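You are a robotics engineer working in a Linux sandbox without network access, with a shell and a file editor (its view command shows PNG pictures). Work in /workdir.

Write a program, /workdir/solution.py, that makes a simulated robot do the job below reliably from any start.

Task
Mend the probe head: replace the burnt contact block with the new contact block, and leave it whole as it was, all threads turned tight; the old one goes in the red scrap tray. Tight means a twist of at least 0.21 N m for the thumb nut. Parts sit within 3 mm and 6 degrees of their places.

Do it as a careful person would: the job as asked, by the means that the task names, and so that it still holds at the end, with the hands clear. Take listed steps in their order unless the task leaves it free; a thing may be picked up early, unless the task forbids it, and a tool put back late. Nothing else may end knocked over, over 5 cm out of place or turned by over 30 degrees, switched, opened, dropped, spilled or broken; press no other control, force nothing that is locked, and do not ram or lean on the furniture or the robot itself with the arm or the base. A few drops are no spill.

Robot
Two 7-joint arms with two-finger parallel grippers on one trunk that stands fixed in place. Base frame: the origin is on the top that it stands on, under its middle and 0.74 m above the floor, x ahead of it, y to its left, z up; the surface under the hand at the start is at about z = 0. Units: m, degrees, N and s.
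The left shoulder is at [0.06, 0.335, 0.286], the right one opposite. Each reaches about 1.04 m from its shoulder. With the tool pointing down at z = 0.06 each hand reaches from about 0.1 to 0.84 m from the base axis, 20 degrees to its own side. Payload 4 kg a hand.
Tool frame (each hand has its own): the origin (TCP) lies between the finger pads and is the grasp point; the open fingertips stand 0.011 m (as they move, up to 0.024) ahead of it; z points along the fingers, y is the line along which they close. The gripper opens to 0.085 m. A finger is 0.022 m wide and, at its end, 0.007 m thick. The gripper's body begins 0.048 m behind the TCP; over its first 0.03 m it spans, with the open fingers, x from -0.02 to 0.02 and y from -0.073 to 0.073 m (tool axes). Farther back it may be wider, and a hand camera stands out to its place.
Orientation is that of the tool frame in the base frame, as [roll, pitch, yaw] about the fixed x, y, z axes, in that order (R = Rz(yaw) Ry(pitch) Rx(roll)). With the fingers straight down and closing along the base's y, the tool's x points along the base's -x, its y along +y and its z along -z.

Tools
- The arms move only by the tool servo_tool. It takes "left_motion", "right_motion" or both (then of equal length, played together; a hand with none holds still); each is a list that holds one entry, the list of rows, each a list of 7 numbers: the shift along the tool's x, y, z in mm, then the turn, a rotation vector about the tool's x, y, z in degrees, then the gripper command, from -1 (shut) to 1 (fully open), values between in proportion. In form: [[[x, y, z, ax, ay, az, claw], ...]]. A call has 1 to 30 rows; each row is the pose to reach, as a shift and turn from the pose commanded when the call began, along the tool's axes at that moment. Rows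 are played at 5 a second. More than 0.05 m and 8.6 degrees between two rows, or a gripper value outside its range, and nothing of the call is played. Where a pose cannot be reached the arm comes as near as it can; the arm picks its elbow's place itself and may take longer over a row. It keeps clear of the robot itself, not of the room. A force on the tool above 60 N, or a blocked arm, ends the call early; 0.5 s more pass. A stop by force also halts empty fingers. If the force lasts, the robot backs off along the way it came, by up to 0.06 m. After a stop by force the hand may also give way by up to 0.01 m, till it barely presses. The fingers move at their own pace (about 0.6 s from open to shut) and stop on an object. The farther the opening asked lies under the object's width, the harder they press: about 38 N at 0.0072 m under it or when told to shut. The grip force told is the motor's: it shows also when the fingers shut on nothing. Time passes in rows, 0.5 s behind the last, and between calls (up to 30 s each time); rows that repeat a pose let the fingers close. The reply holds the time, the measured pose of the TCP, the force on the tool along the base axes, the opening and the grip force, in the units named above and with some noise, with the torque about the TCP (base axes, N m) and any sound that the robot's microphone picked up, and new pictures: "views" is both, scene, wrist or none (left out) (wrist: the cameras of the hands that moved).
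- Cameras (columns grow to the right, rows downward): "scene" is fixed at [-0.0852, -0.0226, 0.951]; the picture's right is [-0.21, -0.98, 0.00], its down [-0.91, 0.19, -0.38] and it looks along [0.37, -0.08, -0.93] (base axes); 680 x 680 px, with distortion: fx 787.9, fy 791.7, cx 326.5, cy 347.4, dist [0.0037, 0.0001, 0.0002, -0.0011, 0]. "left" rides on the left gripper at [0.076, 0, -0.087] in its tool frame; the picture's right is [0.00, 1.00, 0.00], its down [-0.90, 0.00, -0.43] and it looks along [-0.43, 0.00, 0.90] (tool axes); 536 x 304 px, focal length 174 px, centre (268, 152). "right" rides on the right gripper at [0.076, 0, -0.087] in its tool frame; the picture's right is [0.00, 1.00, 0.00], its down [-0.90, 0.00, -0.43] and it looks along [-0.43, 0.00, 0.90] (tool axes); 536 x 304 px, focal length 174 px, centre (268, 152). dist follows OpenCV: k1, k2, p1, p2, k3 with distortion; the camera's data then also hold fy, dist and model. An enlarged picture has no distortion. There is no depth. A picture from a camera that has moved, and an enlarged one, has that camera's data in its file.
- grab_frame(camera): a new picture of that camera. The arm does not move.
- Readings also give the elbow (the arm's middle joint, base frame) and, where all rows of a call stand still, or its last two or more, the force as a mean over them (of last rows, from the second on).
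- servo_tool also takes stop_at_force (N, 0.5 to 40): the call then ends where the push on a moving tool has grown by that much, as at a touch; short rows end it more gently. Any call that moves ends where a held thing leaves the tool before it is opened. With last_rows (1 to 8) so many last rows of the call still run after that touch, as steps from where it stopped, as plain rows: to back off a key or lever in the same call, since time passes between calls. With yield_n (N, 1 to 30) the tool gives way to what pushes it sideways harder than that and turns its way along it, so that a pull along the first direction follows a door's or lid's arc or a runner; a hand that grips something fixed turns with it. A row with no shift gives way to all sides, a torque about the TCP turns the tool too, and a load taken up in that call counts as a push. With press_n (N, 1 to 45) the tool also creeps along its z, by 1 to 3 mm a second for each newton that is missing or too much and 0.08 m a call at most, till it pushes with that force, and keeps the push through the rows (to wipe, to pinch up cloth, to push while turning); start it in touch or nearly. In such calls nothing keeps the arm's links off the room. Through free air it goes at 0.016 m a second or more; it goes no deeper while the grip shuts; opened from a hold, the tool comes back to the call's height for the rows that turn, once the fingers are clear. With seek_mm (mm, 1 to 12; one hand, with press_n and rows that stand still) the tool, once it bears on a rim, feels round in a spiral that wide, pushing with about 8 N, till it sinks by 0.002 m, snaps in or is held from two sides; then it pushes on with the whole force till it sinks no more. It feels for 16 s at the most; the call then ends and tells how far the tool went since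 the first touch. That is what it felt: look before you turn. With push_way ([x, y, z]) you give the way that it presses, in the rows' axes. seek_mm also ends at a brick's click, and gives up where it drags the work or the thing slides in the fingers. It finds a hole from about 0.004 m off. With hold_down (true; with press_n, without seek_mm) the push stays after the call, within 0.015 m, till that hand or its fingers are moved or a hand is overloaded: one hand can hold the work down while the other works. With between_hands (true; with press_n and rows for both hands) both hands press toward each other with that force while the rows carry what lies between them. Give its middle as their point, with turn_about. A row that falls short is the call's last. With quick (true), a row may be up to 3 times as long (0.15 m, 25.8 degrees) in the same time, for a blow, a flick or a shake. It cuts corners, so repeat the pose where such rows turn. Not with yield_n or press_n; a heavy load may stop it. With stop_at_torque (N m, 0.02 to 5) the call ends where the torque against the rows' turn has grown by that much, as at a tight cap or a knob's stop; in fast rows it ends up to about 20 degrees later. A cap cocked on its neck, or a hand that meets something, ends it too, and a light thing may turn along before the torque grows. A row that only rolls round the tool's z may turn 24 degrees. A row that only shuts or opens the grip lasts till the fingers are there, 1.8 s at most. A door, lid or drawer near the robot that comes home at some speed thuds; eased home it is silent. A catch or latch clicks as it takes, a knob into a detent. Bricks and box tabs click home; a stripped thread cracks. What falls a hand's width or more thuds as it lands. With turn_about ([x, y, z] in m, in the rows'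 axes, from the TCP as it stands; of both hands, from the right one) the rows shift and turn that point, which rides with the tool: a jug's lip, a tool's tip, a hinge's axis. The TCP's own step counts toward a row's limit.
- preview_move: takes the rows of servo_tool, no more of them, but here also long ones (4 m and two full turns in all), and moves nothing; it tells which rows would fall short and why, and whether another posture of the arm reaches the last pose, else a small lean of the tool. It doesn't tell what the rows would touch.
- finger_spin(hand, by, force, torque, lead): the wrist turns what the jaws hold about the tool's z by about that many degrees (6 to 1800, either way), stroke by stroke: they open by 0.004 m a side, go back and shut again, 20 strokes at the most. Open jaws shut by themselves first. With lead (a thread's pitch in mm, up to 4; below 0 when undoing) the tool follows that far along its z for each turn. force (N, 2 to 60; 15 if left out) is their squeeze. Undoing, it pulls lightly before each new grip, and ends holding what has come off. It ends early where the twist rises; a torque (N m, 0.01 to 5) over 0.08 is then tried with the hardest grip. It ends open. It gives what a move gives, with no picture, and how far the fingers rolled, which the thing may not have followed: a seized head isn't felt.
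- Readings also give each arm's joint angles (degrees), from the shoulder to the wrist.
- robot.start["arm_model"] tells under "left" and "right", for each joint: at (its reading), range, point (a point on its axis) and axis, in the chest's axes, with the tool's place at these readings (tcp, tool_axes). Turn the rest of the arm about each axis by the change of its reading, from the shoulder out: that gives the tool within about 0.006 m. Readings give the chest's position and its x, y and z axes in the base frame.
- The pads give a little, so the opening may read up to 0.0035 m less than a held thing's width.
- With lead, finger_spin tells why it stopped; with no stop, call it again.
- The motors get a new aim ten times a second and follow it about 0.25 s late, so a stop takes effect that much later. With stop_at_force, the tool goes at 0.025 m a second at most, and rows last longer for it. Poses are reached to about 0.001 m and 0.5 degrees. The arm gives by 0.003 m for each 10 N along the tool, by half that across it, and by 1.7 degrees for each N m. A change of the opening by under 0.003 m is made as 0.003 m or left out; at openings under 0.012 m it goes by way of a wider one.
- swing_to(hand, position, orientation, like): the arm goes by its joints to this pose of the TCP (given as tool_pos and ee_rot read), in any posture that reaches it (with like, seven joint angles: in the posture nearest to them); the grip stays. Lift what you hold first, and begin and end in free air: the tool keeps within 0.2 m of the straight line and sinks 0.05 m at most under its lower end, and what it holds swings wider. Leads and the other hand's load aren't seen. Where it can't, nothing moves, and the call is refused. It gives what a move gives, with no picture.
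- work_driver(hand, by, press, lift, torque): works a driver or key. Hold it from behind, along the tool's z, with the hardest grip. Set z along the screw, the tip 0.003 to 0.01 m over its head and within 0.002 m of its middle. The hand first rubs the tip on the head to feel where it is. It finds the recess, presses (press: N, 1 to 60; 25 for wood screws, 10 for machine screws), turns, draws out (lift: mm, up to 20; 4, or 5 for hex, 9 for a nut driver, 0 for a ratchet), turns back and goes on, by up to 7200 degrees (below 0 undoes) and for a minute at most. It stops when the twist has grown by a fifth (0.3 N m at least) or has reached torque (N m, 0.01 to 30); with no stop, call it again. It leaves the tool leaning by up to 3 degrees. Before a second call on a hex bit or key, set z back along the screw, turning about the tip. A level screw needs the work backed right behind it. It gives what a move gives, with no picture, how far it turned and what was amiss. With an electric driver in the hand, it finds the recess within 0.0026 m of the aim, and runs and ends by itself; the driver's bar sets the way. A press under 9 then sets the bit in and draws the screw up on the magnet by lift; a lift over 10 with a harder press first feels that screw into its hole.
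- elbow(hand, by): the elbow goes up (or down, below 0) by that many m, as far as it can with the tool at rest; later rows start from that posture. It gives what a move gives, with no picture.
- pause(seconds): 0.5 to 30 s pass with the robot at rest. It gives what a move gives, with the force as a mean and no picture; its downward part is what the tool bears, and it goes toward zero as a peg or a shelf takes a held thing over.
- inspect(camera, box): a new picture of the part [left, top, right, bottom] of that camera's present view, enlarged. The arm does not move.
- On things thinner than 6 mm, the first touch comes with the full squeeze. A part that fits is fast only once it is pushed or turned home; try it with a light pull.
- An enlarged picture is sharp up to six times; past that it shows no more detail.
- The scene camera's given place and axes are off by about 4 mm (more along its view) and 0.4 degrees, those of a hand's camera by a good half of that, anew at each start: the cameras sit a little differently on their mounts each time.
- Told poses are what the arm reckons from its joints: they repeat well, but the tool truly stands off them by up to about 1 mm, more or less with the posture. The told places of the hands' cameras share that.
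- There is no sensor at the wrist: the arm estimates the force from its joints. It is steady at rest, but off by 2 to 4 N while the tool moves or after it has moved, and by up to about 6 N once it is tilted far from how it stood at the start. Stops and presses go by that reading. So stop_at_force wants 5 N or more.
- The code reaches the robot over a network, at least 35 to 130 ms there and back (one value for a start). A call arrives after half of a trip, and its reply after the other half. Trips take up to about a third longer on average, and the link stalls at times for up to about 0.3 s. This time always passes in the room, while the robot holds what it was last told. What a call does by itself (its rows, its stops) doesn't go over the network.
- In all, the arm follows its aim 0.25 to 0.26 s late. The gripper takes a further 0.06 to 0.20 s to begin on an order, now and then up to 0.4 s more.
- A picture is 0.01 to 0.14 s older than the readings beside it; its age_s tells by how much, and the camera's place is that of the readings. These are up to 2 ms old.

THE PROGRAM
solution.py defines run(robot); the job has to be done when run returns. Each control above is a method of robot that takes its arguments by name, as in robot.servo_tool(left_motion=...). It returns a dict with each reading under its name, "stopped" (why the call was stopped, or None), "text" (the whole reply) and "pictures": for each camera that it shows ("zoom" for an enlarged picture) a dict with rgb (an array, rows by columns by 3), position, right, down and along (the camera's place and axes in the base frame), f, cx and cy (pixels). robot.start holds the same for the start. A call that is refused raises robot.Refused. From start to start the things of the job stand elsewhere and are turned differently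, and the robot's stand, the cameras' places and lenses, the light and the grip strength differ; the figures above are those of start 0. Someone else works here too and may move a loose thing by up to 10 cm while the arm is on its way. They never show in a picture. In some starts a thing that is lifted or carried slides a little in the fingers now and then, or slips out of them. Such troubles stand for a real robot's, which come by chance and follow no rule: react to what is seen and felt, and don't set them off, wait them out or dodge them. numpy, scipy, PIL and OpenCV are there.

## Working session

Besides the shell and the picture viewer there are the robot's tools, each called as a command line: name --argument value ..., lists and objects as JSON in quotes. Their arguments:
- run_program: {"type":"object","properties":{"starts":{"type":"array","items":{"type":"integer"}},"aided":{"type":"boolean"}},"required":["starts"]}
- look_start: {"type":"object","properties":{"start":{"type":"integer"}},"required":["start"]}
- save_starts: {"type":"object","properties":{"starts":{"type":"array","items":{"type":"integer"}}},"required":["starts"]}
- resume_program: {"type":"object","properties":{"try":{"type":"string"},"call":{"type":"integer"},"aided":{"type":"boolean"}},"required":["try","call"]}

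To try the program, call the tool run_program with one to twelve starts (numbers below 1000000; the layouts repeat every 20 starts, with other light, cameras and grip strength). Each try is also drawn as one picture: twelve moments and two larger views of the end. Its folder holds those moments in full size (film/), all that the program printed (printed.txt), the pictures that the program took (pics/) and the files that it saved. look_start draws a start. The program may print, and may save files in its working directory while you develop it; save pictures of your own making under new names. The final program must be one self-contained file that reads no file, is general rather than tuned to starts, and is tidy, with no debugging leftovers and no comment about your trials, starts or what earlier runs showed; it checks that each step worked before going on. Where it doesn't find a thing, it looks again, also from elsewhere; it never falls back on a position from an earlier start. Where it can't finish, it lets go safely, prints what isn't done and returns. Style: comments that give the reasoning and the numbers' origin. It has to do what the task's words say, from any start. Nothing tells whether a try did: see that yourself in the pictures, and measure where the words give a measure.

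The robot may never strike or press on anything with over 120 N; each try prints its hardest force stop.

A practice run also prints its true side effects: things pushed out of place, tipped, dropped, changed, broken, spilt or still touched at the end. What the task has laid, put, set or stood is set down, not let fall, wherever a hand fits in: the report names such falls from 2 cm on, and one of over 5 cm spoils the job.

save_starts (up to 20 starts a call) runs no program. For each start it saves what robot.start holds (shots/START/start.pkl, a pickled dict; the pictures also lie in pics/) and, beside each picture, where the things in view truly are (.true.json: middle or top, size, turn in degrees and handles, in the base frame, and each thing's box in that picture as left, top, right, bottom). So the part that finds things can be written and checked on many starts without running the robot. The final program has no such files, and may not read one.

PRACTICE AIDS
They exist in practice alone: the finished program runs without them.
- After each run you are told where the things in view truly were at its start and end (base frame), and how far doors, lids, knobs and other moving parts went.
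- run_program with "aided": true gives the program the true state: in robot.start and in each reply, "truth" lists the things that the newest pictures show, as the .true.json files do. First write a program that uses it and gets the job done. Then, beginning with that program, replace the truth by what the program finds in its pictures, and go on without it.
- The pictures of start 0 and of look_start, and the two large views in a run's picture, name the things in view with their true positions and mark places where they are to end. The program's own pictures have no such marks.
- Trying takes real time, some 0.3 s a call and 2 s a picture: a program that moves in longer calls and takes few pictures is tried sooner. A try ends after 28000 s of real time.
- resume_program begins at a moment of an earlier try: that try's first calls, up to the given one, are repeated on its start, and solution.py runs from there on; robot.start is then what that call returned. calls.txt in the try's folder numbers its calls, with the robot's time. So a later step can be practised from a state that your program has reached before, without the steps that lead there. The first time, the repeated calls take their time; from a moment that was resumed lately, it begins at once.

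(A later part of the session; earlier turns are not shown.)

View /tmp/a.png

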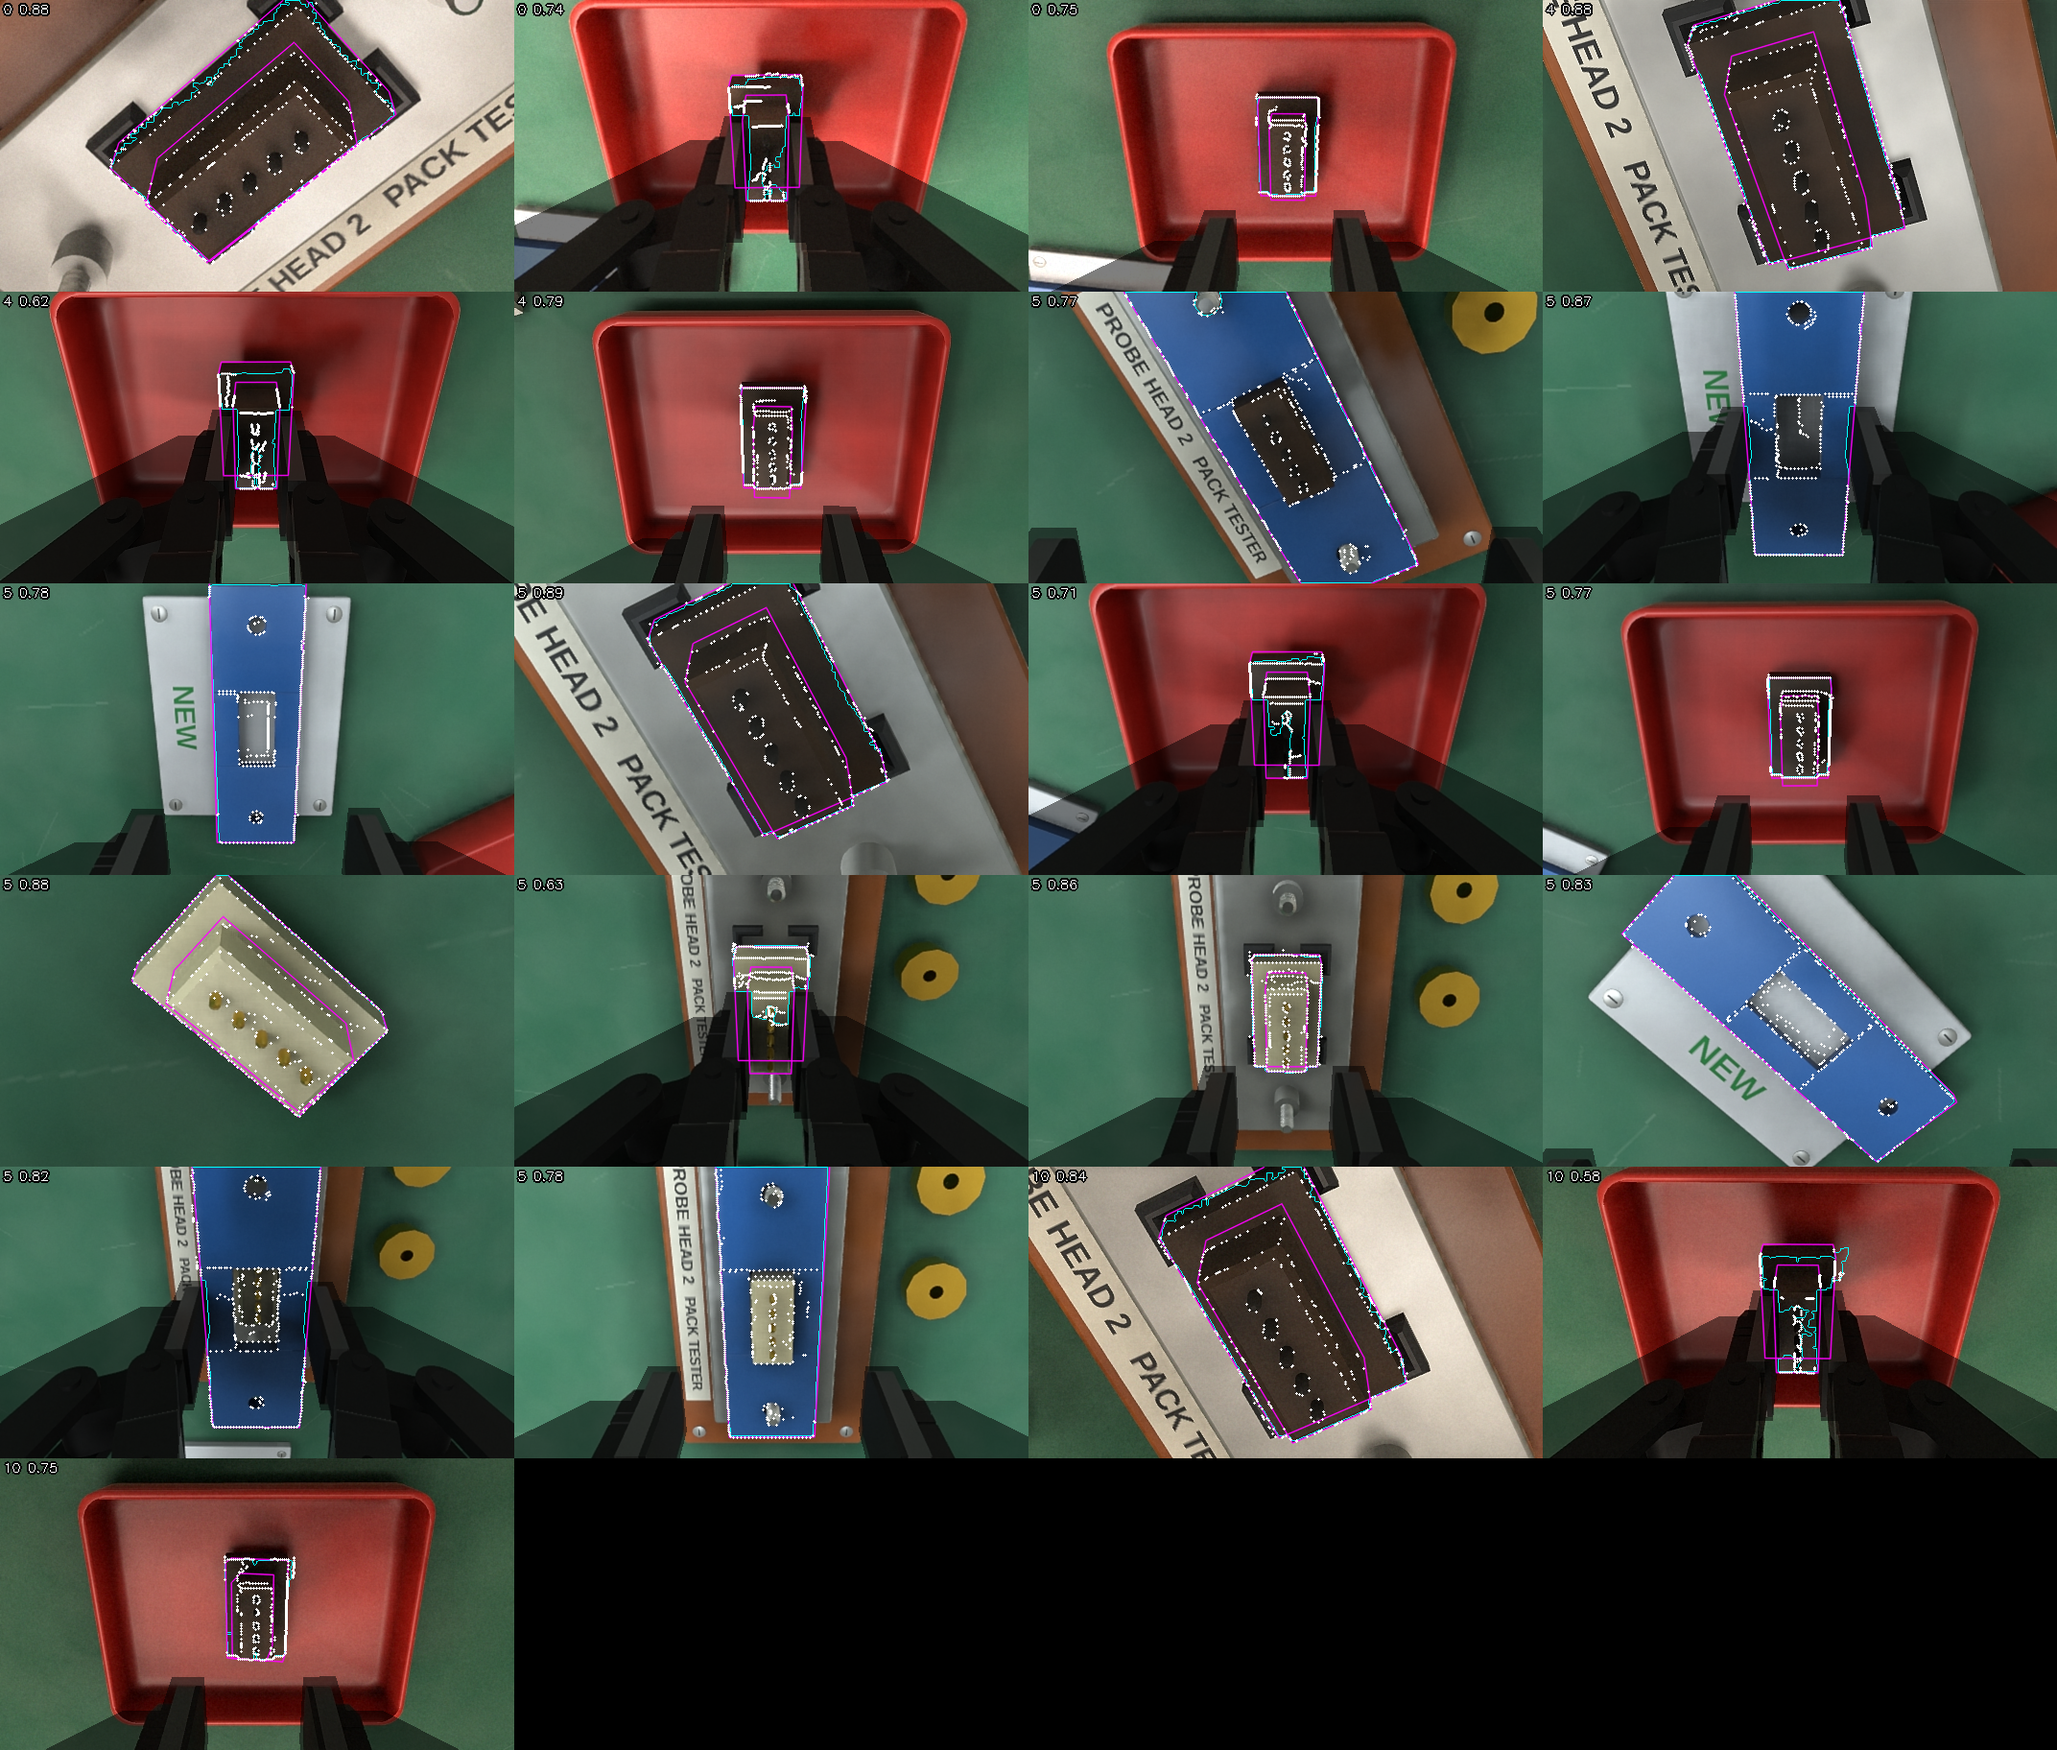

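```bash
cd /workdir && ls && ls dev ds && wc -l dev/*.py && cat dev/p1.py
```

```text
dev
ds
mont.py
pics
runs
shots
solution.py
start0
dev:
col.py
col2.py
conv.py
dsl.py
e1.py
e10.py
e11.py
e12.py
e2.py
e3.py
e4.py
e5.py
e6.py
e7.py
e8.py
e9.py
lib0.py
lib1.py
p1.py
t1.py
t2.py
t3.py
t4.py
t5.py
t6.py
t7.py
v0.py

ds:
015_start0.pkl
015_start10.pkl
015_start5.pkl
016_start0.pkl
016_start10.pkl
016_start4.pkl
016_start5.pkl
017_start0.pkl
017_start12.pkl
017_start9.pkl
   28 dev/col.py
   20 dev/col2.py
    8 dev/conv.py
   18 dev/dsl.py
   19 dev/e1.py
   17 dev/e10.py
   98 dev/e11.py
   33 dev/e12.py
   12 dev/e2.py
   27 dev/e3.py
   46 dev/e4.py
   24 dev/e5.py
   17 dev/e6.py
   22 dev/e7.py
   20 dev/e8.py
   30 dev/e9.py
   53 dev/lib0.py
   61 dev/lib1.py
  434 dev/p1.py
   37 dev/t1.py
   28 dev/t2.py
    9 dev/t3.py
   41 dev/t4.py
   16 dev/t5.py
   20 dev/t6.py
   33 dev/t7.py
  104 dev/v0.py
 1275 total
"""Mend the probe head: swap its burnt contact block for the new one.

One arm does the work while the other waits out of the way.  The nuts and the
clamp plate are laid on free mat, the burnt block is set in the tray, and the
head is built up again.  Every move of a part is the same loop: look, pick,
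carry, set down by touch, look again.  So a part that was moved, slid in the
fingers or fell is simply found anew and, if need be, stood upright first.

Poses are 4 x 4 matrices in the base frame, in m and degrees.  Sizes of things
are in mm and were measured by laying these models over enlarged pictures.
"""
from itertools import product

import cv2
import numpy as np
from numpy.linalg import inv, norm
from scipy import ndimage
from scipy.spatial.transform import Rotation

MM = 0.001
UP = np.array([0.0, 0.0, 1.0])


class Trouble(Exception):
    """A step did not work out: the caller looks and tries again, or gives up."""


# ---------------------------------------------------------------- geometry

def wrap(angle, period=360.0):
    return (angle + period / 2) % period - period / 2


def pose(shift=(0, 0, 0), turn=(0, 0, 0)):
    """The pose with this origin and this rotation vector."""
    T = np.eye(4)
    T[:3, :3] = cv2.Rodrigues(np.radians(np.array(turn, float)))[0]
    T[:3, 3] = shift
    return T


def level(point, yaw=0.0):
    return pose(point, (0, 0, yaw))


def nudge(x):
    """A small motion from six numbers of like size: mm, then degrees."""
    return pose(x[:3] * MM, x[3:6])


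def shifted(T, by):
    return pose(by) @ T


def apply(T, points):
    return np.asarray(points, float) @ T[:3, :3].T + T[:3, 3]


def bearing(vector):
    return np.degrees(np.arctan2(vector[1], vector[0]))


def tilt_of(T):
    return np.degrees(np.arccos(np.clip(T[2, 2], -1, 1)))


def turn_of(T):
    return Rotation.from_matrix(T[:3, :3]).as_rotvec(degrees=True)


def apart(A, B):
    return norm(A[:3, 3] - B[:3, 3])


def rect(length, width, z, y=0.0):
    """The corners of a level rectangle given in mm."""
    signs = ((1, 1), (-1, 1), (-1, -1), (1, -1))
    return np.array([[i * length / 2, y + j * width / 2, z] for i, j in signs]) * MM


def ring(diameter, z, x=0.0):
    """The corners of a level twelve-sided ring given in mm."""
    angle = np.radians(np.arange(0, 360, 30))
    return np.c_[x + diameter / 2 * np.cos(angle), diameter / 2 * np.sin(angle), [z] * 12] * MM


def outside(corners, points):
    """How far 2-D points lie outside the convex hull of the corners (inside: below 0)."""
    hull = corners[cv2.convexHull(corners.astype(np.float32), returnPoints=False)[:, 0]]
    edge = np.vstack([hull[1:], hull[:1]]) - hull
    normal = edge[:, ::-1] * [1, -1] / (np.hypot(*edge.T)[:, None] + 1e-12)
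    return (normal @ np.atleast_2d(points).T - (normal * hull).sum(1)[:, None]).max(0)


def solve(misfit, spread, scales):
    """Robust Gauss-Newton from zero.

    Misfits well beyond the present scale count as outliers; the scales shrink
    as the fit closes in.  spread is how far each unknown is expected to go: a
    weak pull back to zero settles whatever the data leave open.
    """
    x = np.zeros(len(spread))
    for scale in scales:
        pull = (2 * scale / np.array(spread, float)) ** 2
        for _ in range(8):
            r = misfit(x)
            J = np.array([(misfit(x + d) - r) / 0.01 for d in 0.01 * np.eye(len(x))])
            weight = 1 / (1 + (r / scale) ** 2) ** 2
            step = np.linalg.solve((J * weight) @ J.T + np.diag(pull), J @ (weight * r) + pull * x)
            x -= step
            if abs(step).max() < 0.05 * scale:
                break
    return x


# ---------------------------------------------------------------- the things

class Shape:
    """A kind of thing, about the middle of its bounding box.

    solids: convex pieces that together give its outline.
    rims:   level outlines that show as edges on the upper (z > 0) or lower side.
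    rests:  turns from upright in which it can lie on a table.
    period: the turn about z after which it looks the same.
    grips:  (bearing of the closing line, width, middle of the gripped faces,
            lowest z for a finger, reluctance), in degrees and mm.
    """

    def __init__(self, colour, solids, rims=(), rests=(), period=180, grips=()):
        self.colour, self.rims, self.period, self.grips = colour, rims, period, grips
        self.solids = [np.vstack(solid) for solid in solids]
        self.rests = [(0, 0, 0), *rests]
        self.corners = np.vstack(self.solids)
        self.half = abs(self.corners).max(0)
        self.radius = norm(self.corners, axis=1).max()

    def foot(self, T):
        return apply(T, self.corners)[:, 2].min()


def contact_block(colour):
    """A flange 48 x 28 x 12 under a chamfered tower 36 x 16 x 16; the pins are left out.

    Tipped over, it lies on the flange's side (90 degrees) or on flange and tower (110).
    """
    return Shape(
        colour,
        solids=[[rect(48, 28, -16.5), rect(48, 28, -4.5)],
                [rect(36, 16, -10), rect(36, 16, 10), rect(33, 13, 11.5)]],
        rims=[(rect(48, 28, -4.5), 1), (rect(36, 16, -4.5), 1), (rect(36, 16, 10), 1),
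              (rect(33, 13, 11.5), 1), (rect(48, 28, -16.5), -1)],
        rests=[(90, 0, 0), (110, 0, 0), (0, 90, 0), (0, 110, 0), (180, 0, 0)],
        grips=[(90, 16, (0, 0, 3), -3.5, 0), (0, 36, (0, 0, 3), -3.5, 25),
               (90, 28, (0, 0, -10.5), -99, 80), (0, 48, (0, 0, -10.5), -99, 80)])


NEW_BLOCK, BURNT_BLOCK = contact_block("cream"), contact_block("brown")
# A twelve-sided disc 28 x 11 on a collar 14 x 5.
NUT = Shape(
    "brass",
    solids=[[ring(28.1, 8), ring(28.1, -3)], [ring(14, 0), ring(14, -8)]],
    rims=[(ring(28.1, 8), 1), (ring(6.7, 8), 1),
          (ring(28.1, -3), -1), (ring(14, -8), -1), (ring(6.7, -8), -1)],
    rests=[(90, 0, 0), (180, 0, 0)], period=30,
    grips=[(turn, 27, (0, 0, 2.5), lowest, reluctance) for turn in range(0, 180, 15)
           for lowest, reluctance in ((-6.5, 0), (-99, 30))])
PLATE = Shape(
    "blue",
    solids=[[rect(128, 40, 3), rect(128, 40, -3)]],
    rims=[(rim, 1) for z in (3, -3) for rim in (rect(37, 17, z), ring(7, z, 48), ring(7, z, -48))]
    + [(rect(128, 40, 3), 1)],
    grips=[(90, 40, (x, 0, 0), -9, 2 * abs(x)) for x in (0, 25, -25, 50, -50)])
TRAY = Shape("red", solids=[[rect(140, 100, 15), rect(130, 110, 15), rect(124, 94, -15)]])

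STUD = 0.048        # the studs stand this far to either side of the head's middle
NUT_HOME = 0.050    # heights of the parts' middles on the head
NUT_ON_TIP = 0.056
PLATE_HOME = 0.039
BLOCK_HOME = 0.041  # its sprung contacts hold it 1 mm up until it is clamped
# The leaflet is a card 420 wide that leans back from its foot, the x axis of its frame.
LEAFLET = np.vstack([rect(420, 0, 0), rect(420, 0, 265, y=153), rect(420, 0, 0, y=193)])


# ---------------------------------------------------------------- seeing

# Colours as rules on a = ln(R/G) and b = ln(B/G), both 0 for white, and on the
# brightness g as a multiple of the mat's.  The limits lie between the measured
# values: mat (-0.47, -0.24), blue (-0.5, 0.47), red (1.2, -0.1), the head's orange
# board (0.45, -0.4), brass (0.2, -1.0), cream (0.03, -0.19), paper (0.02, -0.07),
# brown (0.16, -0.13).  Brass mirrors the room, but always takes the blue out of it.
MAT = (-0.47, -0.24)
COLOURS = {
    "mat": lambda a, b, g: (a < -0.27) & (b < -0.05) & (b > -0.42),
    "blue": lambda a, b, g: (a < -0.1) & (b > 0.15),
    "red": lambda a, b, g: (a > 0.45) & (b > -0.35 * a),
    "brass": lambda a, b, g: b < np.where(g > 2, -0.35, -0.45) - np.maximum(a, -0.4 * a),
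    "cream": lambda a, b, g: (abs(a - 0.02) < 0.13) & (b < -0.11) & (b > -0.42) & (g > 0.6),
    "brown": lambda a, b, g: (a > 0.07) & (a < 0.45) & (b < 0) & (b > -0.4) & (g < 0.85),
}


def chroma(rgb):
    smooth = cv2.GaussianBlur(np.float32(rgb), (0, 0), 0.8) + 4  # the 4 calms the grain in black
    red, green, blue = cv2.split(smooth)
    return np.log(red / green), np.log(blue / green), green


class Camera:
    """A camera's colour cast, read off the green mat, and the error of its told place."""

    def __init__(self, robot, name):
        self.robot, self.name = robot, name
        self.error = np.eye(4)
        picture = robot.start["pictures"][name]
        a, b, g = chroma(picture["rgb"])
        mat = COLOURS["mat"](a, b, g)
        if not mat.any():
            raise Trouble(f"the {name} camera does not see the bench")
        self.cast = np.median(a[mat]) - MAT[0], np.median(b[mat]) - MAT[1], np.median(g[mat])
        self.first = View(picture, self)

    def whole(self):
        return View(self.robot.grab_frame(camera=self.name)["pictures"][self.name], self)

    def enlarged(self, pixels):
        """The part of the view that holds these pixels, enlarged six times at most."""
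        size = self.first.size
        low, high = np.clip(pixels.min(0), 0, size), np.clip(pixels.max(0), 0, size)
        half = size / 2 * np.clip(((high - low) / size).max(), 1 / 6, 1)
        middle = np.clip((low + high) / 2, half, size - half)
        box = [int(round(edge)) for edge in (*(middle - half), *(middle + half))]
        return View(self.robot.inspect(camera=self.name, box=box)["pictures"]["zoom"], self)


class View:
    """One picture with its pinhole camera.  Distortion is under a pixel and is ignored."""

    def __init__(self, picture, camera):
        self.rgb = np.asarray(picture["rgb"])
        self.size = np.array(self.rgb.shape[1::-1])
        told = np.eye(4)
        told[:3] = np.transpose([picture[key] for key in ("right", "down", "along", "position")])
        self.pose = told @ camera.error
        self.focal = np.array([picture["f"], picture.get("fy", picture["f"])])
        self.centre = np.array([picture["cx"], picture["cy"]]) - 0.5
        a, b, g = chroma(self.rgb)
        self.chroma = a - camera.cast[0], b - camera.cast[1], g / camera.cast[2]
        self.hidden = np.zeros(a.shape, bool)

    def pixels(self, local):
        return local[..., :2] / np.maximum(local[..., 2:], 0.005) * self.focal + self.centre

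    def project(self, points):
        return self.pixels(apply(inv(self.pose), points))

    def rays(self, pixels):
        flat = (np.atleast_2d(pixels) - self.centre) / self.focal
        return np.c_[flat, np.ones(len(flat))] @ self.pose[:3, :3].T

    def onto(self, pixels, z):
        """Where the rays through these pixels meet the height z."""
        rays = self.rays(pixels)
        return self.pose[:3, 3] + rays * (z - self.pose[2, 3]) / np.minimum(rays[:, 2:], -0.01)

    def per_mm(self, point):
        return self.focal[0] * MM / max(apply(inv(self.pose), point)[2], 0.02)

    def cover(self, solids):
        """The pixels that these convex solids cover."""
        mask = np.zeros(self.hidden.shape, np.uint8)
        for solid in solids:
            cv2.fillConvexPoly(mask, cv2.convexHull(np.int32(np.round(self.project(solid)))), 1)
        return mask > 0

    def mask(self, colour):
        return COLOURS[colour](*self.chroma) & ~self.hidden

    def shows(self, mask, points):
        """For each point, whether it falls on this mask."""
        u, v = np.moveaxis(np.int32(np.clip(np.round(self.project(points)), -1, self.size)), -1, 0)
        return np.pad(mask, 1)[v + 1, u + 1]

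    def blobs(self, shape):
        """(likeness, rough pose) of each patch of the shape's colour and about its size."""
        mask = cv2.morphologyEx(np.uint8(self.mask(shape.colour)), cv2.MORPH_OPEN, np.ones((3, 3)))
        count, labels = cv2.connectedComponents(cv2.dilate(mask, np.ones((3, 3))))
        mat = self.mask("mat")
        for label in range(1, count):
            patch = np.uint8(labels == label)
            points = self.onto(np.argwhere(patch & mask)[:, ::-1], 0.02)
            middle, sides, yaw = cv2.minAreaRect(np.float32(points[:, :2]))
            # Seen aslant, partly hidden or tipped over, a thing may look twice or half its size.
            unlike = abs(np.log((np.sort(sides) + MM) / (2 * shape.half[1::-1]))).max()
            if unlike < 0.9:
                T = level((*middle, 0.02), yaw + 90 * (sides[1] > sides[0]))
                around = self.cover([apply(T, ring(2 * shape.radius / MM + 90, 0))])
                yield mat[around].sum() / max(around.sum(), 1) - unlike / 2, T


class Sighting:
    """What one view shows of a shape near a rough pose: its patch and its sharp edges."""

    def __init__(self, view, shape, rough, slack):
        self.view, self.shape = view, shape
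        scale = view.per_mm(rough[:3, 3])
        core = view.cover([apply(rough, shape.corners)])
        near = cv2.distanceTransform(np.uint8(~core), cv2.DIST_L2, 3) < slack / MM * scale
        mask = cv2.morphologyEx(np.uint8(view.mask(shape.colour) & near), cv2.MORPH_OPEN,
                                np.ones((5, 5)))
        count, labels = cv2.connectedComponents(mask)
        share = np.bincount(labels[core], minlength=count) * (np.arange(count) > 0)
        self.patch = ndimage.binary_fill_holes((share > max(0.15 * share.max(), 20))[labels])
        points = self.sharp_edges(cv2.dilate(np.uint8(self.patch), np.ones((7, 7))) > 0)
        depth = cv2.distanceTransform(np.uint8(self.patch), cv2.DIST_L2, 3)
        on_outline = depth[tuple(np.int32(np.round(points)).T[::-1])] < 3
        # 200 points of each kind are plenty and keep the fits quick.
        self.outline, inner = (p[::len(p) // 200 + 1] for p in (points[on_outline],
                                                                 points[~on_outline]))
        self.edges = np.vstack([self.outline, inner])

    def sharp_edges(self, region):
        """Edge points in the region, to a fraction of a pixel.  Soft shadows give none."""
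        rgb = np.float32(self.view.rgb)
        down, right = np.gradient(cv2.GaussianBlur(rgb, (0, 0), 1.2), axis=(0, 1))
        slope = np.hypot(right, down)
        least = max(1.5, 3 * np.median(slope))  # the median slope is the camera's grain
        found = cv2.Canny(np.int16(64 * right), np.int16(64 * down), 64 * least, 128 * least,
                          L2gradient=True)
        usable = cv2.erode(np.uint8(~self.view.hidden), np.ones((7, 7)), borderValue=0)
        v, u = np.nonzero(found * usable * region)
        if not len(u):
            return np.zeros((0, 2))
        at = v, u, slope[v, u].argmax(1)
        normal = np.c_[right[at], down[at]] / slope[at][:, None]
        line = np.c_[u, v][:, None] + np.arange(-2, 2.1, 0.25)[:, None] * normal[:, None]
        # The lens blurs light, not grey values: undo the gamma, or bright things look larger.
        light = cv2.GaussianBlur(rgb ** 2.2, (0, 0), 0.8)
        profile = cv2.remap(light, np.float32(line), None, cv2.INTER_CUBIC)
        rise = ndimage.gaussian_filter1d(norm(np.gradient(profile, axis=1), axis=2), 2, axis=1)
        return line[np.arange(len(u)), rise.argmax(1)]

    def misfit(self, T, fine):
        """Distances (mm) of the outline points, or of all edge points, from the shape at T."""
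        view, points = self.view, self.edges if fine else self.outline
        local = inv(view.pose) @ T
        best = np.min([outside(view.pixels(apply(local, solid)), points)
                       for solid in self.shape.solids], axis=0)
        eye = inv(local)[2, 3]
        for rim, side in self.shape.rims if fine else ():
            if (eye - rim[0, 2]) * side > 0:
                distance = outside(view.pixels(apply(local, rim)), points)
                best = np.where(abs(distance) < abs(best), distance, best)
        return best * local[2, 3] / view.focal[0] / MM

    def agreement(self, T):
        """0 to 1: half for the overlap of patch and shape, half for edges within 0.4 mm."""
        model = self.view.cover([apply(T, s) for s in self.shape.solids]) & ~self.view.hidden
        overlap = (model & self.patch).sum() / max((model | self.patch).sum(), 1)
        return (overlap + np.mean(abs(self.misfit(T, True)) < 0.4)) / 2


def fit(sightings, starts, spread):
    """(agreement, pose) of the best fit: the outline from each start, then all edges."""
    if min(len(s.outline) for s in sightings) < 20:
        return 0.0, starts[0]

    def improve(T, fine, scales):
        T = T @ nudge(solve(lambda x: np.hstack([s.misfit(T @ nudge(x), fine) for s in sightings]),
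                            spread, scales))
        return np.mean([s.agreement(T) for s in sightings]), T

    rough = sorted((improve(T, False, (5, 1.5)) for T in starts), key=lambda r: -r[0])
    return max((improve(T, True, (1.0, 0.3)) for _, T in rough[:6]), key=lambda r: r[0])


def crossing(sightings):
    """The point nearest to the rays through the middles of the patches."""
    A, b = np.zeros((3, 3)), np.zeros(3)
    for s in sightings:
        ray = s.view.rays(np.argwhere(s.patch).mean(0)[::-1])[0]
        across = np.eye(3) - np.outer(ray, ray) / (ray @ ray)
        A, b = A + across, b + across @ s.view.pose[:3, 3]
    return np.linalg.solve(A, b)


class Bench:
    """Where bare mat was seen, how far the mat goes, and where the leaflet stands."""

    CELL = 0.005

    def __init__(self, views):
        # The grid covers what the arms can reach ahead of the robot.
        self.cells = np.stack(np.mgrid[-0.2:1.0:self.CELL, -0.9:0.9:self.CELL, 0:1], -1)[:, :, 0]
        masks = [view.mask("mat") for view in views]

        def empty(z):  # a point with mat behind it, in any view, is empty
            seen = [view.shows(mask, self.cells + z * UP) for view, mask in zip(views, masks)]
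            return np.any(seen, axis=0)

        labels, count = ndimage.label(ndimage.binary_opening(empty(0), iterations=2))
        if not count:
            raise Trouble("the mat is not in view")
        self.mat = labels == 1 + np.bincount(labels.ravel())[1:].argmax()  # not the next bench's
        self.border = cv2.convexHull(np.float32(self.cells[self.mat][:, :2]))[:, 0].astype(float)
        self.leaflet = self.find_leaflet({z: empty(z) for z in (0.0, 0.08, 0.16, 0.24)})

    def find_leaflet(self, empty):
        """The pose at which the card fills no empty point, with empty points all round it."""
        probes = [((x, -0.012, 0.0), 1) for x in np.linspace(-0.2, 0.2, 9)]
        for z in empty:
            back = 0.012 + z * 153 / 265
            probes += [((x, back, z), -2) for x in np.linspace(-0.198, 0.198, 9)]
            probes += [((x, back, z), 1.5) for x in (-0.225, 0.225)]
        margin, (rows, columns) = 70, self.mat.shape
        empty = {z: np.pad(cv2.blur(np.float32(e), (3, 3)), margin) for z, e in empty.items()}
        on_bench = outside(self.border, self.cells[..., :2].reshape(-1, 2)) < -0.1
        best = []
        for yaw in range(0, 360, 2):
            turn, score = level((0, 0, 0), yaw), np.zeros(self.mat.shape, np.float32)
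            for point, weight in probes:
                i, j = margin + np.int32(np.round(apply(turn, point)[:2] / self.CELL))
                score += weight * empty[point[2]][i:i + rows, j:j + columns]
            k = np.where(on_bench, score.ravel(), -np.inf).argmax()
            best.append((score.flat[k], level(self.cells.reshape(-1, 3)[k], yaw)))
        return max(best, key=lambda entry: entry[0])[1]

    def candidates(self, views, shape):
        """Rough poses at which the views may show the shape, likeliest first."""
        found = []
        for view in views:
            printed = view.cover([apply(self.leaflet, LEAFLET)])  # it shows the same parts
            found += [(likeness, T) for likeness, T in view.blobs(shape)
                      if not view.shows(printed, T[:3, 3]) and outside(self.border, T[:2, 3])[0] < 0]
        return [T for _, T in sorted(found, key=lambda entry: -entry[0])]
```

```bash
cd /workdir && cat dev/lib1.py dev/e11.py
```

```text
import numpy as np, pickle, time
from scipy.spatial.transform import Rotation as Rot
def wrap(a,period=360.0): return (a+period/2)%period-period/2
def rot(v): return Rot.from_rotvec(np.asarray(v,float),degrees=True).as_matrix()
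def down(yaw,tilt=0): return rot([0,0,yaw])@np.diag([1.,-1,-1])@rot([0,tilt,0])
def split(R):
    ax=np.cross([0,0,-1.],R[:,2]); s=np.linalg.norm(ax)
    lean=ax/s*np.degrees(np.arctan2(s,-R[2,2])) if s>1e-9 else np.zeros(3)
    x=(rot(-lean)@R)[:,0]
    return lean,np.degrees(np.arctan2(x[1],x[0]))
DATA=[]
def keep(tag,a,r):
    DATA.append(dict(tag=tag,side=a.side,p=a.p,R=a.R,gap=a.gap,pics=r['pictures'],truth=r.get('truth')))
    return r
def dump(): pickle.dump(DATA,open('data.pkl','wb'))
def ex(L): return [l for l in L['text'].split('\n') if not l.startswith(('left','right','chest','clock'))]
def truth(r,name): return [t for t in r['truth'] if t['name']==name and 'centre' in t]
def tt(r,name): return [t['centre']+[t['yaw'],t['tilt']] for t in truth(r,name)]
class Arm:
    def __init__(s,robot,side):
        s.r=robot;s.side=side;s.claw=1;s.take(robot.start); s.sh=np.array([0.06,0.33 if side=='left' else -0.33])
        s.claw=-1 if robot.start[side+'_finger_force']>5 else min(1,s.gap/0.085*2-1)
    def take(s,r):
        s.last=r
        s.p=np.array(r[s.side+'_tool_pos']);s.R=Rot.from_euler('xyz',r[s.side+'_ee_rot'],degrees=True).as_matrix()
        s.f=np.array(r[s.side+'_contact_force']);s.gap=r[s.side+'_finger_gap'];s.q=r[s.side+'_joint angles']; s.m=r[s.side+'_moment']
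        return r
    def show(s,tag=''):
        r=s.last
        print(tag,'t',r['clock'],'p',s.p,'rot',r[s.side+'_ee_rot'],'f',s.f,'mz',s.m[2],'gap',s.gap,r[s.side+'_finger_force'],'q3,7',s.q[2],s.q[6],[e[:70] for e in ex(r)])
    def rows(s,rows,**k):
        return s.take(s.r.servo_tool(**{s.side+'_motion':[[list(map(float,x)) for x in rows]]},**k))
    def az(s,p): return np.degrees(np.arctan2(p[1]-s.sh[1],p[0]-s.sh[0]))
    def rel(s):
        q7=s.q[6]*(-1 if s.side=='left' else 1)
        return q7+wrap(split(s.R)[1]-s.az(s.p)-q7)
    def move(s,p,R=None,gap=None,step=0.03,hold=1,**k):
        if gap is not None: s.claw=float(np.clip(gap/0.085*2-1,-1,1))
        R=s.R if R is None else R; p=np.array(p,float)
        l0,_=split(s.R); l1,y1=split(R); r0=s.rel(); r1=wrap(y1-s.az(p)); a0=s.az(s.p)
        dy=r1-r0+wrap(s.az(p)-a0)
        n=max(1,int(np.ceil(max(np.linalg.norm(p-s.p)/step,(abs(dy)+np.linalg.norm(l1-l0))/8))))
        poses=[(s.p+(p-s.p)*t,rot(l0+(l1-l0)*t)@down(a0+r0+dy*t)) for t in np.arange(1,n+1)/n]
        poses+=[poses[-1]]*hold
        p0,R0=s.p,s.R
        while poses:
            ch,poses=poses[:22],poses[22:]
            r=s.rows([[*(R0.T@(q-p0)*1000),*Rot.from_matrix(R0.T@Q).as_rotvec(degrees=True),s.claw] for q,Q in ch],**k)
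            if r['stopped']: break
            p0,R0=ch[-1]
        return r
    def grip(s,gap,n=1):
        s.claw=float(np.clip(gap/0.085*2-1,-1,1))
        return s.rows([[0,0,0,0,0,0,s.claw]]*n)
    def zoom(s,P,half=45,tag=None):
        c=s.p+s.R@np.array([0.076,0,-0.087]);d=s.R.T@(np.array(P)-c)
        z=d@[-0.43,0,0.903];u=268+174*d[1]/z;v=152+174*(d@[-0.903,0,-0.43])/z
        h=half*304/536; u=np.clip(u,half,536-half); v=np.clip(v,h,304-h)
        r=s.r.inspect(camera=s.side,box=[int(u-half),int(v-h),int(u+half),int(v+h)])
        return keep(tag,s,r) if tag else r
    def frame(s,tag): return keep(tag,s,s.r.grab_frame(camera=s.side))
def run(robot):
    try: job(robot)
    finally: dump()
def job(robot):
    T=robot.start; t0=time.time()
    pl=truth(T,'clamp plate')[0]; c=np.array(pl['centre']); yaw=pl['yaw']
    u=rot([0,0,yaw])[:,0]; v=rot([0,0,yaw])[:,1]
    arms=[Arm(robot,'left'),Arm(robot,'right')]
    B=tt(T,'new contact block')[0]; TR=tt(T,'red scrap tray')[0]
    a,b=sorted(arms,key=lambda a:max(abs(np.linalg.norm(np.array(P[:2])-a.sh)-0.48) for P in (c+u*.05,c-u*.05,B,TR)))
    keep('start',a,T)
    for x in arms: x.move([x.p[0],x.p[1],0.38])
    az=50*np.sign(b.sh[1]); b.move([*(b.sh+0.3*rot([0,0,az])[:2,0]),0.42],down(az))
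    keep('scene',a,robot.grab_frame(camera='scene'))
    def Y(P,y,per): z=a.az(P); return z+wrap(y-z,per)
    a.move([c[0],c[1],0.38],down(a.az(c))); a.frame('high')
    for rel in (-90,0,90):
        a.move([c[0],c[1],0.13],down(a.az(c)+rel),hold=2); a.zoom(c,100,'cal'); a.frame('calwide')
    # approach test
    N=[c-u*0.048,c+u*0.048]
    for n in N:
        R=down(Y(n,yaw,90)); tgt=np.array([n[0],n[1],0.09]); a.move(tgt+[0,0,0.02],R,gap=0.04); a.move(tgt,R,step=0.005); o=[]
        for k in range(4):
            e=a.R.T@(tgt-a.p)*1000; w=Rot.from_matrix(a.R.T@R).as_rotvec(degrees=True); o.append(np.round([*e,w[2]],1).tolist())
            a.rows([[e[0],e[1],e[2]-z,*w,a.claw] for z in (6,6,3,0,0)])
    def nut(n): return min(tt(a.zoom(n,130),'thumb nut'),key=lambda t:np.hypot(t[0]-n[0],t[1]-n[1]))
    def curve(n,steps,d):
        a.move([a.p[0],a.p[1],0.10],gap=0.04); a.move([n[0],n[1],0.10],down(a.az(n)+np.sign(d)*70))
        y=a.az(n)+np.sign(d)*70; t=nut(n); y+=wrap(t[3]-y,30)
        a.move([n[0],n[1],0.068],down(y),step=0.01); a.grip(0); out=[]; F=a.last[a.side+'_finger_force']
        for k in range(steps):
            a.rows([[0,0,0,0,0,d/2,-1]]+[[0,0,0,0,0,d,-1]]*2); L=a.last
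            out.append('%d/%d/%.2f/%d%s'%(wrap(split(a.R)[1]-y),wrap(nut(n)[3]-t[3]),a.m[2],round(a.gap*1e4),ex(L) or ''))
        print('curve',F,t[3],' '.join(out)); a.grip(0.04); a.zoom(n,45,'nut_open')
    pass
    def carry(name,near,zg,yoff,per,w,dest,dyaw,dper,dz,held=False):
        for k in range(4):
            if not held:
                a.move([a.p[0],a.p[1],0.12],gap=0.085); a.move([near[0],near[1],0.12],down(a.az(near)))
                ts=tt(a.frame(name+' wide'),name) or tt(robot.grab_frame(camera='scene'),name)
                t=min([t for t in ts if name!='thumb nut' or t[2]<0.045],key=lambda t:np.hypot(t[0]-near[0],t[1]-near[1])); P=np.array(t[:3]); print(name,t)
                a.zoom(P,75 if w>0.035 else 45,name+' look')
                if t[4]>10: return False
                R=down(Y(P,t[3]+yoff,per))
                a.move([P[0],P[1],P[2]+0.07],R,gap=w+0.02); a.zoom(P,130 if w>0.035 else 45,name+' hover')
                a.move([P[0],P[1],P[2]+zg],R,step=0.01); a.zoom(P,130 if w>0.035 else 60,name+' at'); a.grip(0); a.zoom(P,130 if w>0.035 else 60,name+' gripped')
            held=False; R=down(Y(dest,dyaw,dper)); ok=True
            for p,RR,st in (([a.p[0],a.p[1],0.105],None,0.01),([dest[0],dest[1],0.105],R,0.03),([dest[0],dest[1],dest[2]+zg+dz],R,0.01)):
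                a.move(p,RR,step=st)
                if a.last['stopped'] or a.gap<w-0.004: a.show('LOST'); near=a.p.copy(); ok=False; break
            if not ok: continue
            H=a.p-[0,0,zg]; a.frame(name+' held wide'); a.zoom(H,130,name+' held mid'); r=a.zoom(H,55,name+' held')
            t=min(tt(r,name),key=lambda t:np.linalg.norm(t[:3]-H)); print('held',name,np.round((t[:3]-H)*1000,1),t[3:])
            e=np.array(t[:3])-H; e=e*(abs(e)>0.0012)
            a.move([dest[0]-e[0],dest[1]-e[1],a.p[2]],R,step=0.005)
            a.move([dest[0]-e[0],dest[1]-e[1],dest[2]+zg-0.005],R,step=0.002,stop_at_force=6); a.zoom(dest,130 if w>0.035 else 55,name+' down'); return True
    def release(name,P,w):
        a.grip(w+0.014); a.move([a.p[0],a.p[1],0.12],step=0.02); print('put',tt(a.zoom(P,100,name+' put'),name))
    spots=sorted([c+u*i-v*j for i,j in ((-.05,.085),(0,.085),(.05,.085),(-.05,-.075),(0,-.075),(.05,-.075))],key=lambda P:-min(np.linalg.norm(P[:2]-B[:2]),np.linalg.norm(P[:2])-0.1,np.linalg.norm(P[:2]-a.sh)-0.2))
    park=[]
    for n in N:
        a.move([a.p[0],a.p[1],0.10],gap=0.04); a.move([n[0],n[1],0.10],down(a.az(n)-120)); t=nut(n)
        y=a.az(n)-120; y+=wrap(t[3]-y,30)
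        for k in range(14):
            z=0.068+k*0.00067
            a.move([n[0],n[1],z],down(y),step=0.01); 
            if k%3==0: a.zoom(n,45,'nut_open')
            a.grip(0); z0=a.p[2]
            a.rows([[0,0,-.67*i/20,0,0,-12*i,-1] for i in range(1,21)]+[[0,0,-.67-d,0,0,-240,-1] for d in (1.5,3,3)])
            if a.p[2]-z0>0.0027 and a.f[2]>-4: break
            a.rows([[0,0,3,0,0,0,-1]]); a.grip(0.038)
        P=[s for s in spots if all(np.linalg.norm(s[:2]-q[:2])>0.045 for q in park)][0]*[1,1,0]+[0,0,0.008]; park.append(P)
        if not carry('thumb nut',n,0.018,0,30,0.027,P,yaw,180,0.012,True): return
        release('thumb nut',P,0.027)
    a.move([c[0],c[1],0.13],down(a.az(c)),gap=0.085); a.zoom(c,100,'nonuts')
    PP=(c+u*0.224-v*0.015)*[1,1,0]+[0,0,0.009]
    if not carry('clamp plate',c,0.02,0,180,0.04,PP,yaw,180,0.012): return
    release('clamp plate',PP,0.04)
    if not carry('burnt contact block',c,0.0225,0,180,0.016,[TR[0],TR[1],0.021],TR[3]+90,180,0.015): return
    release('burnt contact block',TR[:3],0.016); a.frame('tray')
    for rel in (-90,0,90):
        a.move([c[0],c[1],0.10],down(a.az(c)+rel),gap=0.085,hold=2); a.zoom(c,120,'bare'); a.zoom(c-[0,0,.015],45,'bare0'); a.zoom(N[0],45,'bare1'); a.zoom(N[1],45,'bare2')
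    if not carry('new contact block',B,0.0225,0,180,0.016,c+[0,0,0.002],yaw,180,0.012): return
    release('new contact block',c,0.016)
    if not carry('clamp plate',PP,0.02,0,180,0.04,c,yaw,180,0.026): return
    release('clamp plate',c,0.04)
    for n,P in zip(N,park):
        if not carry('thumb nut',P,0.018,0,30,0.027,[n[0],n[1],0.056],a.az(n)+120,360,0.012): return
        y=split(a.R)[1]; z0=a.p[2]; print('on stud',nut(n),z0)
        for k in range(8):
            a.rows([[0,0,.67*i/20,0,0,12*i,-1] for i in range(1,21)]); a.grip(0.038)
            a.move([n[0],n[1],z0-0.00067*(k+1)],down(y)); 
            if k<7: a.grip(0)
        print('run down',nut(n))
    for rnd in range(3):
        for n in N: curve(n,14,15)
    a.move([a.p[0],a.p[1],0.13]); a.move([c[0],c[1],0.13],down(a.az(c)),gap=0.085); a.zoom(c,100,'final')
    print('real',time.time()-t0)
```

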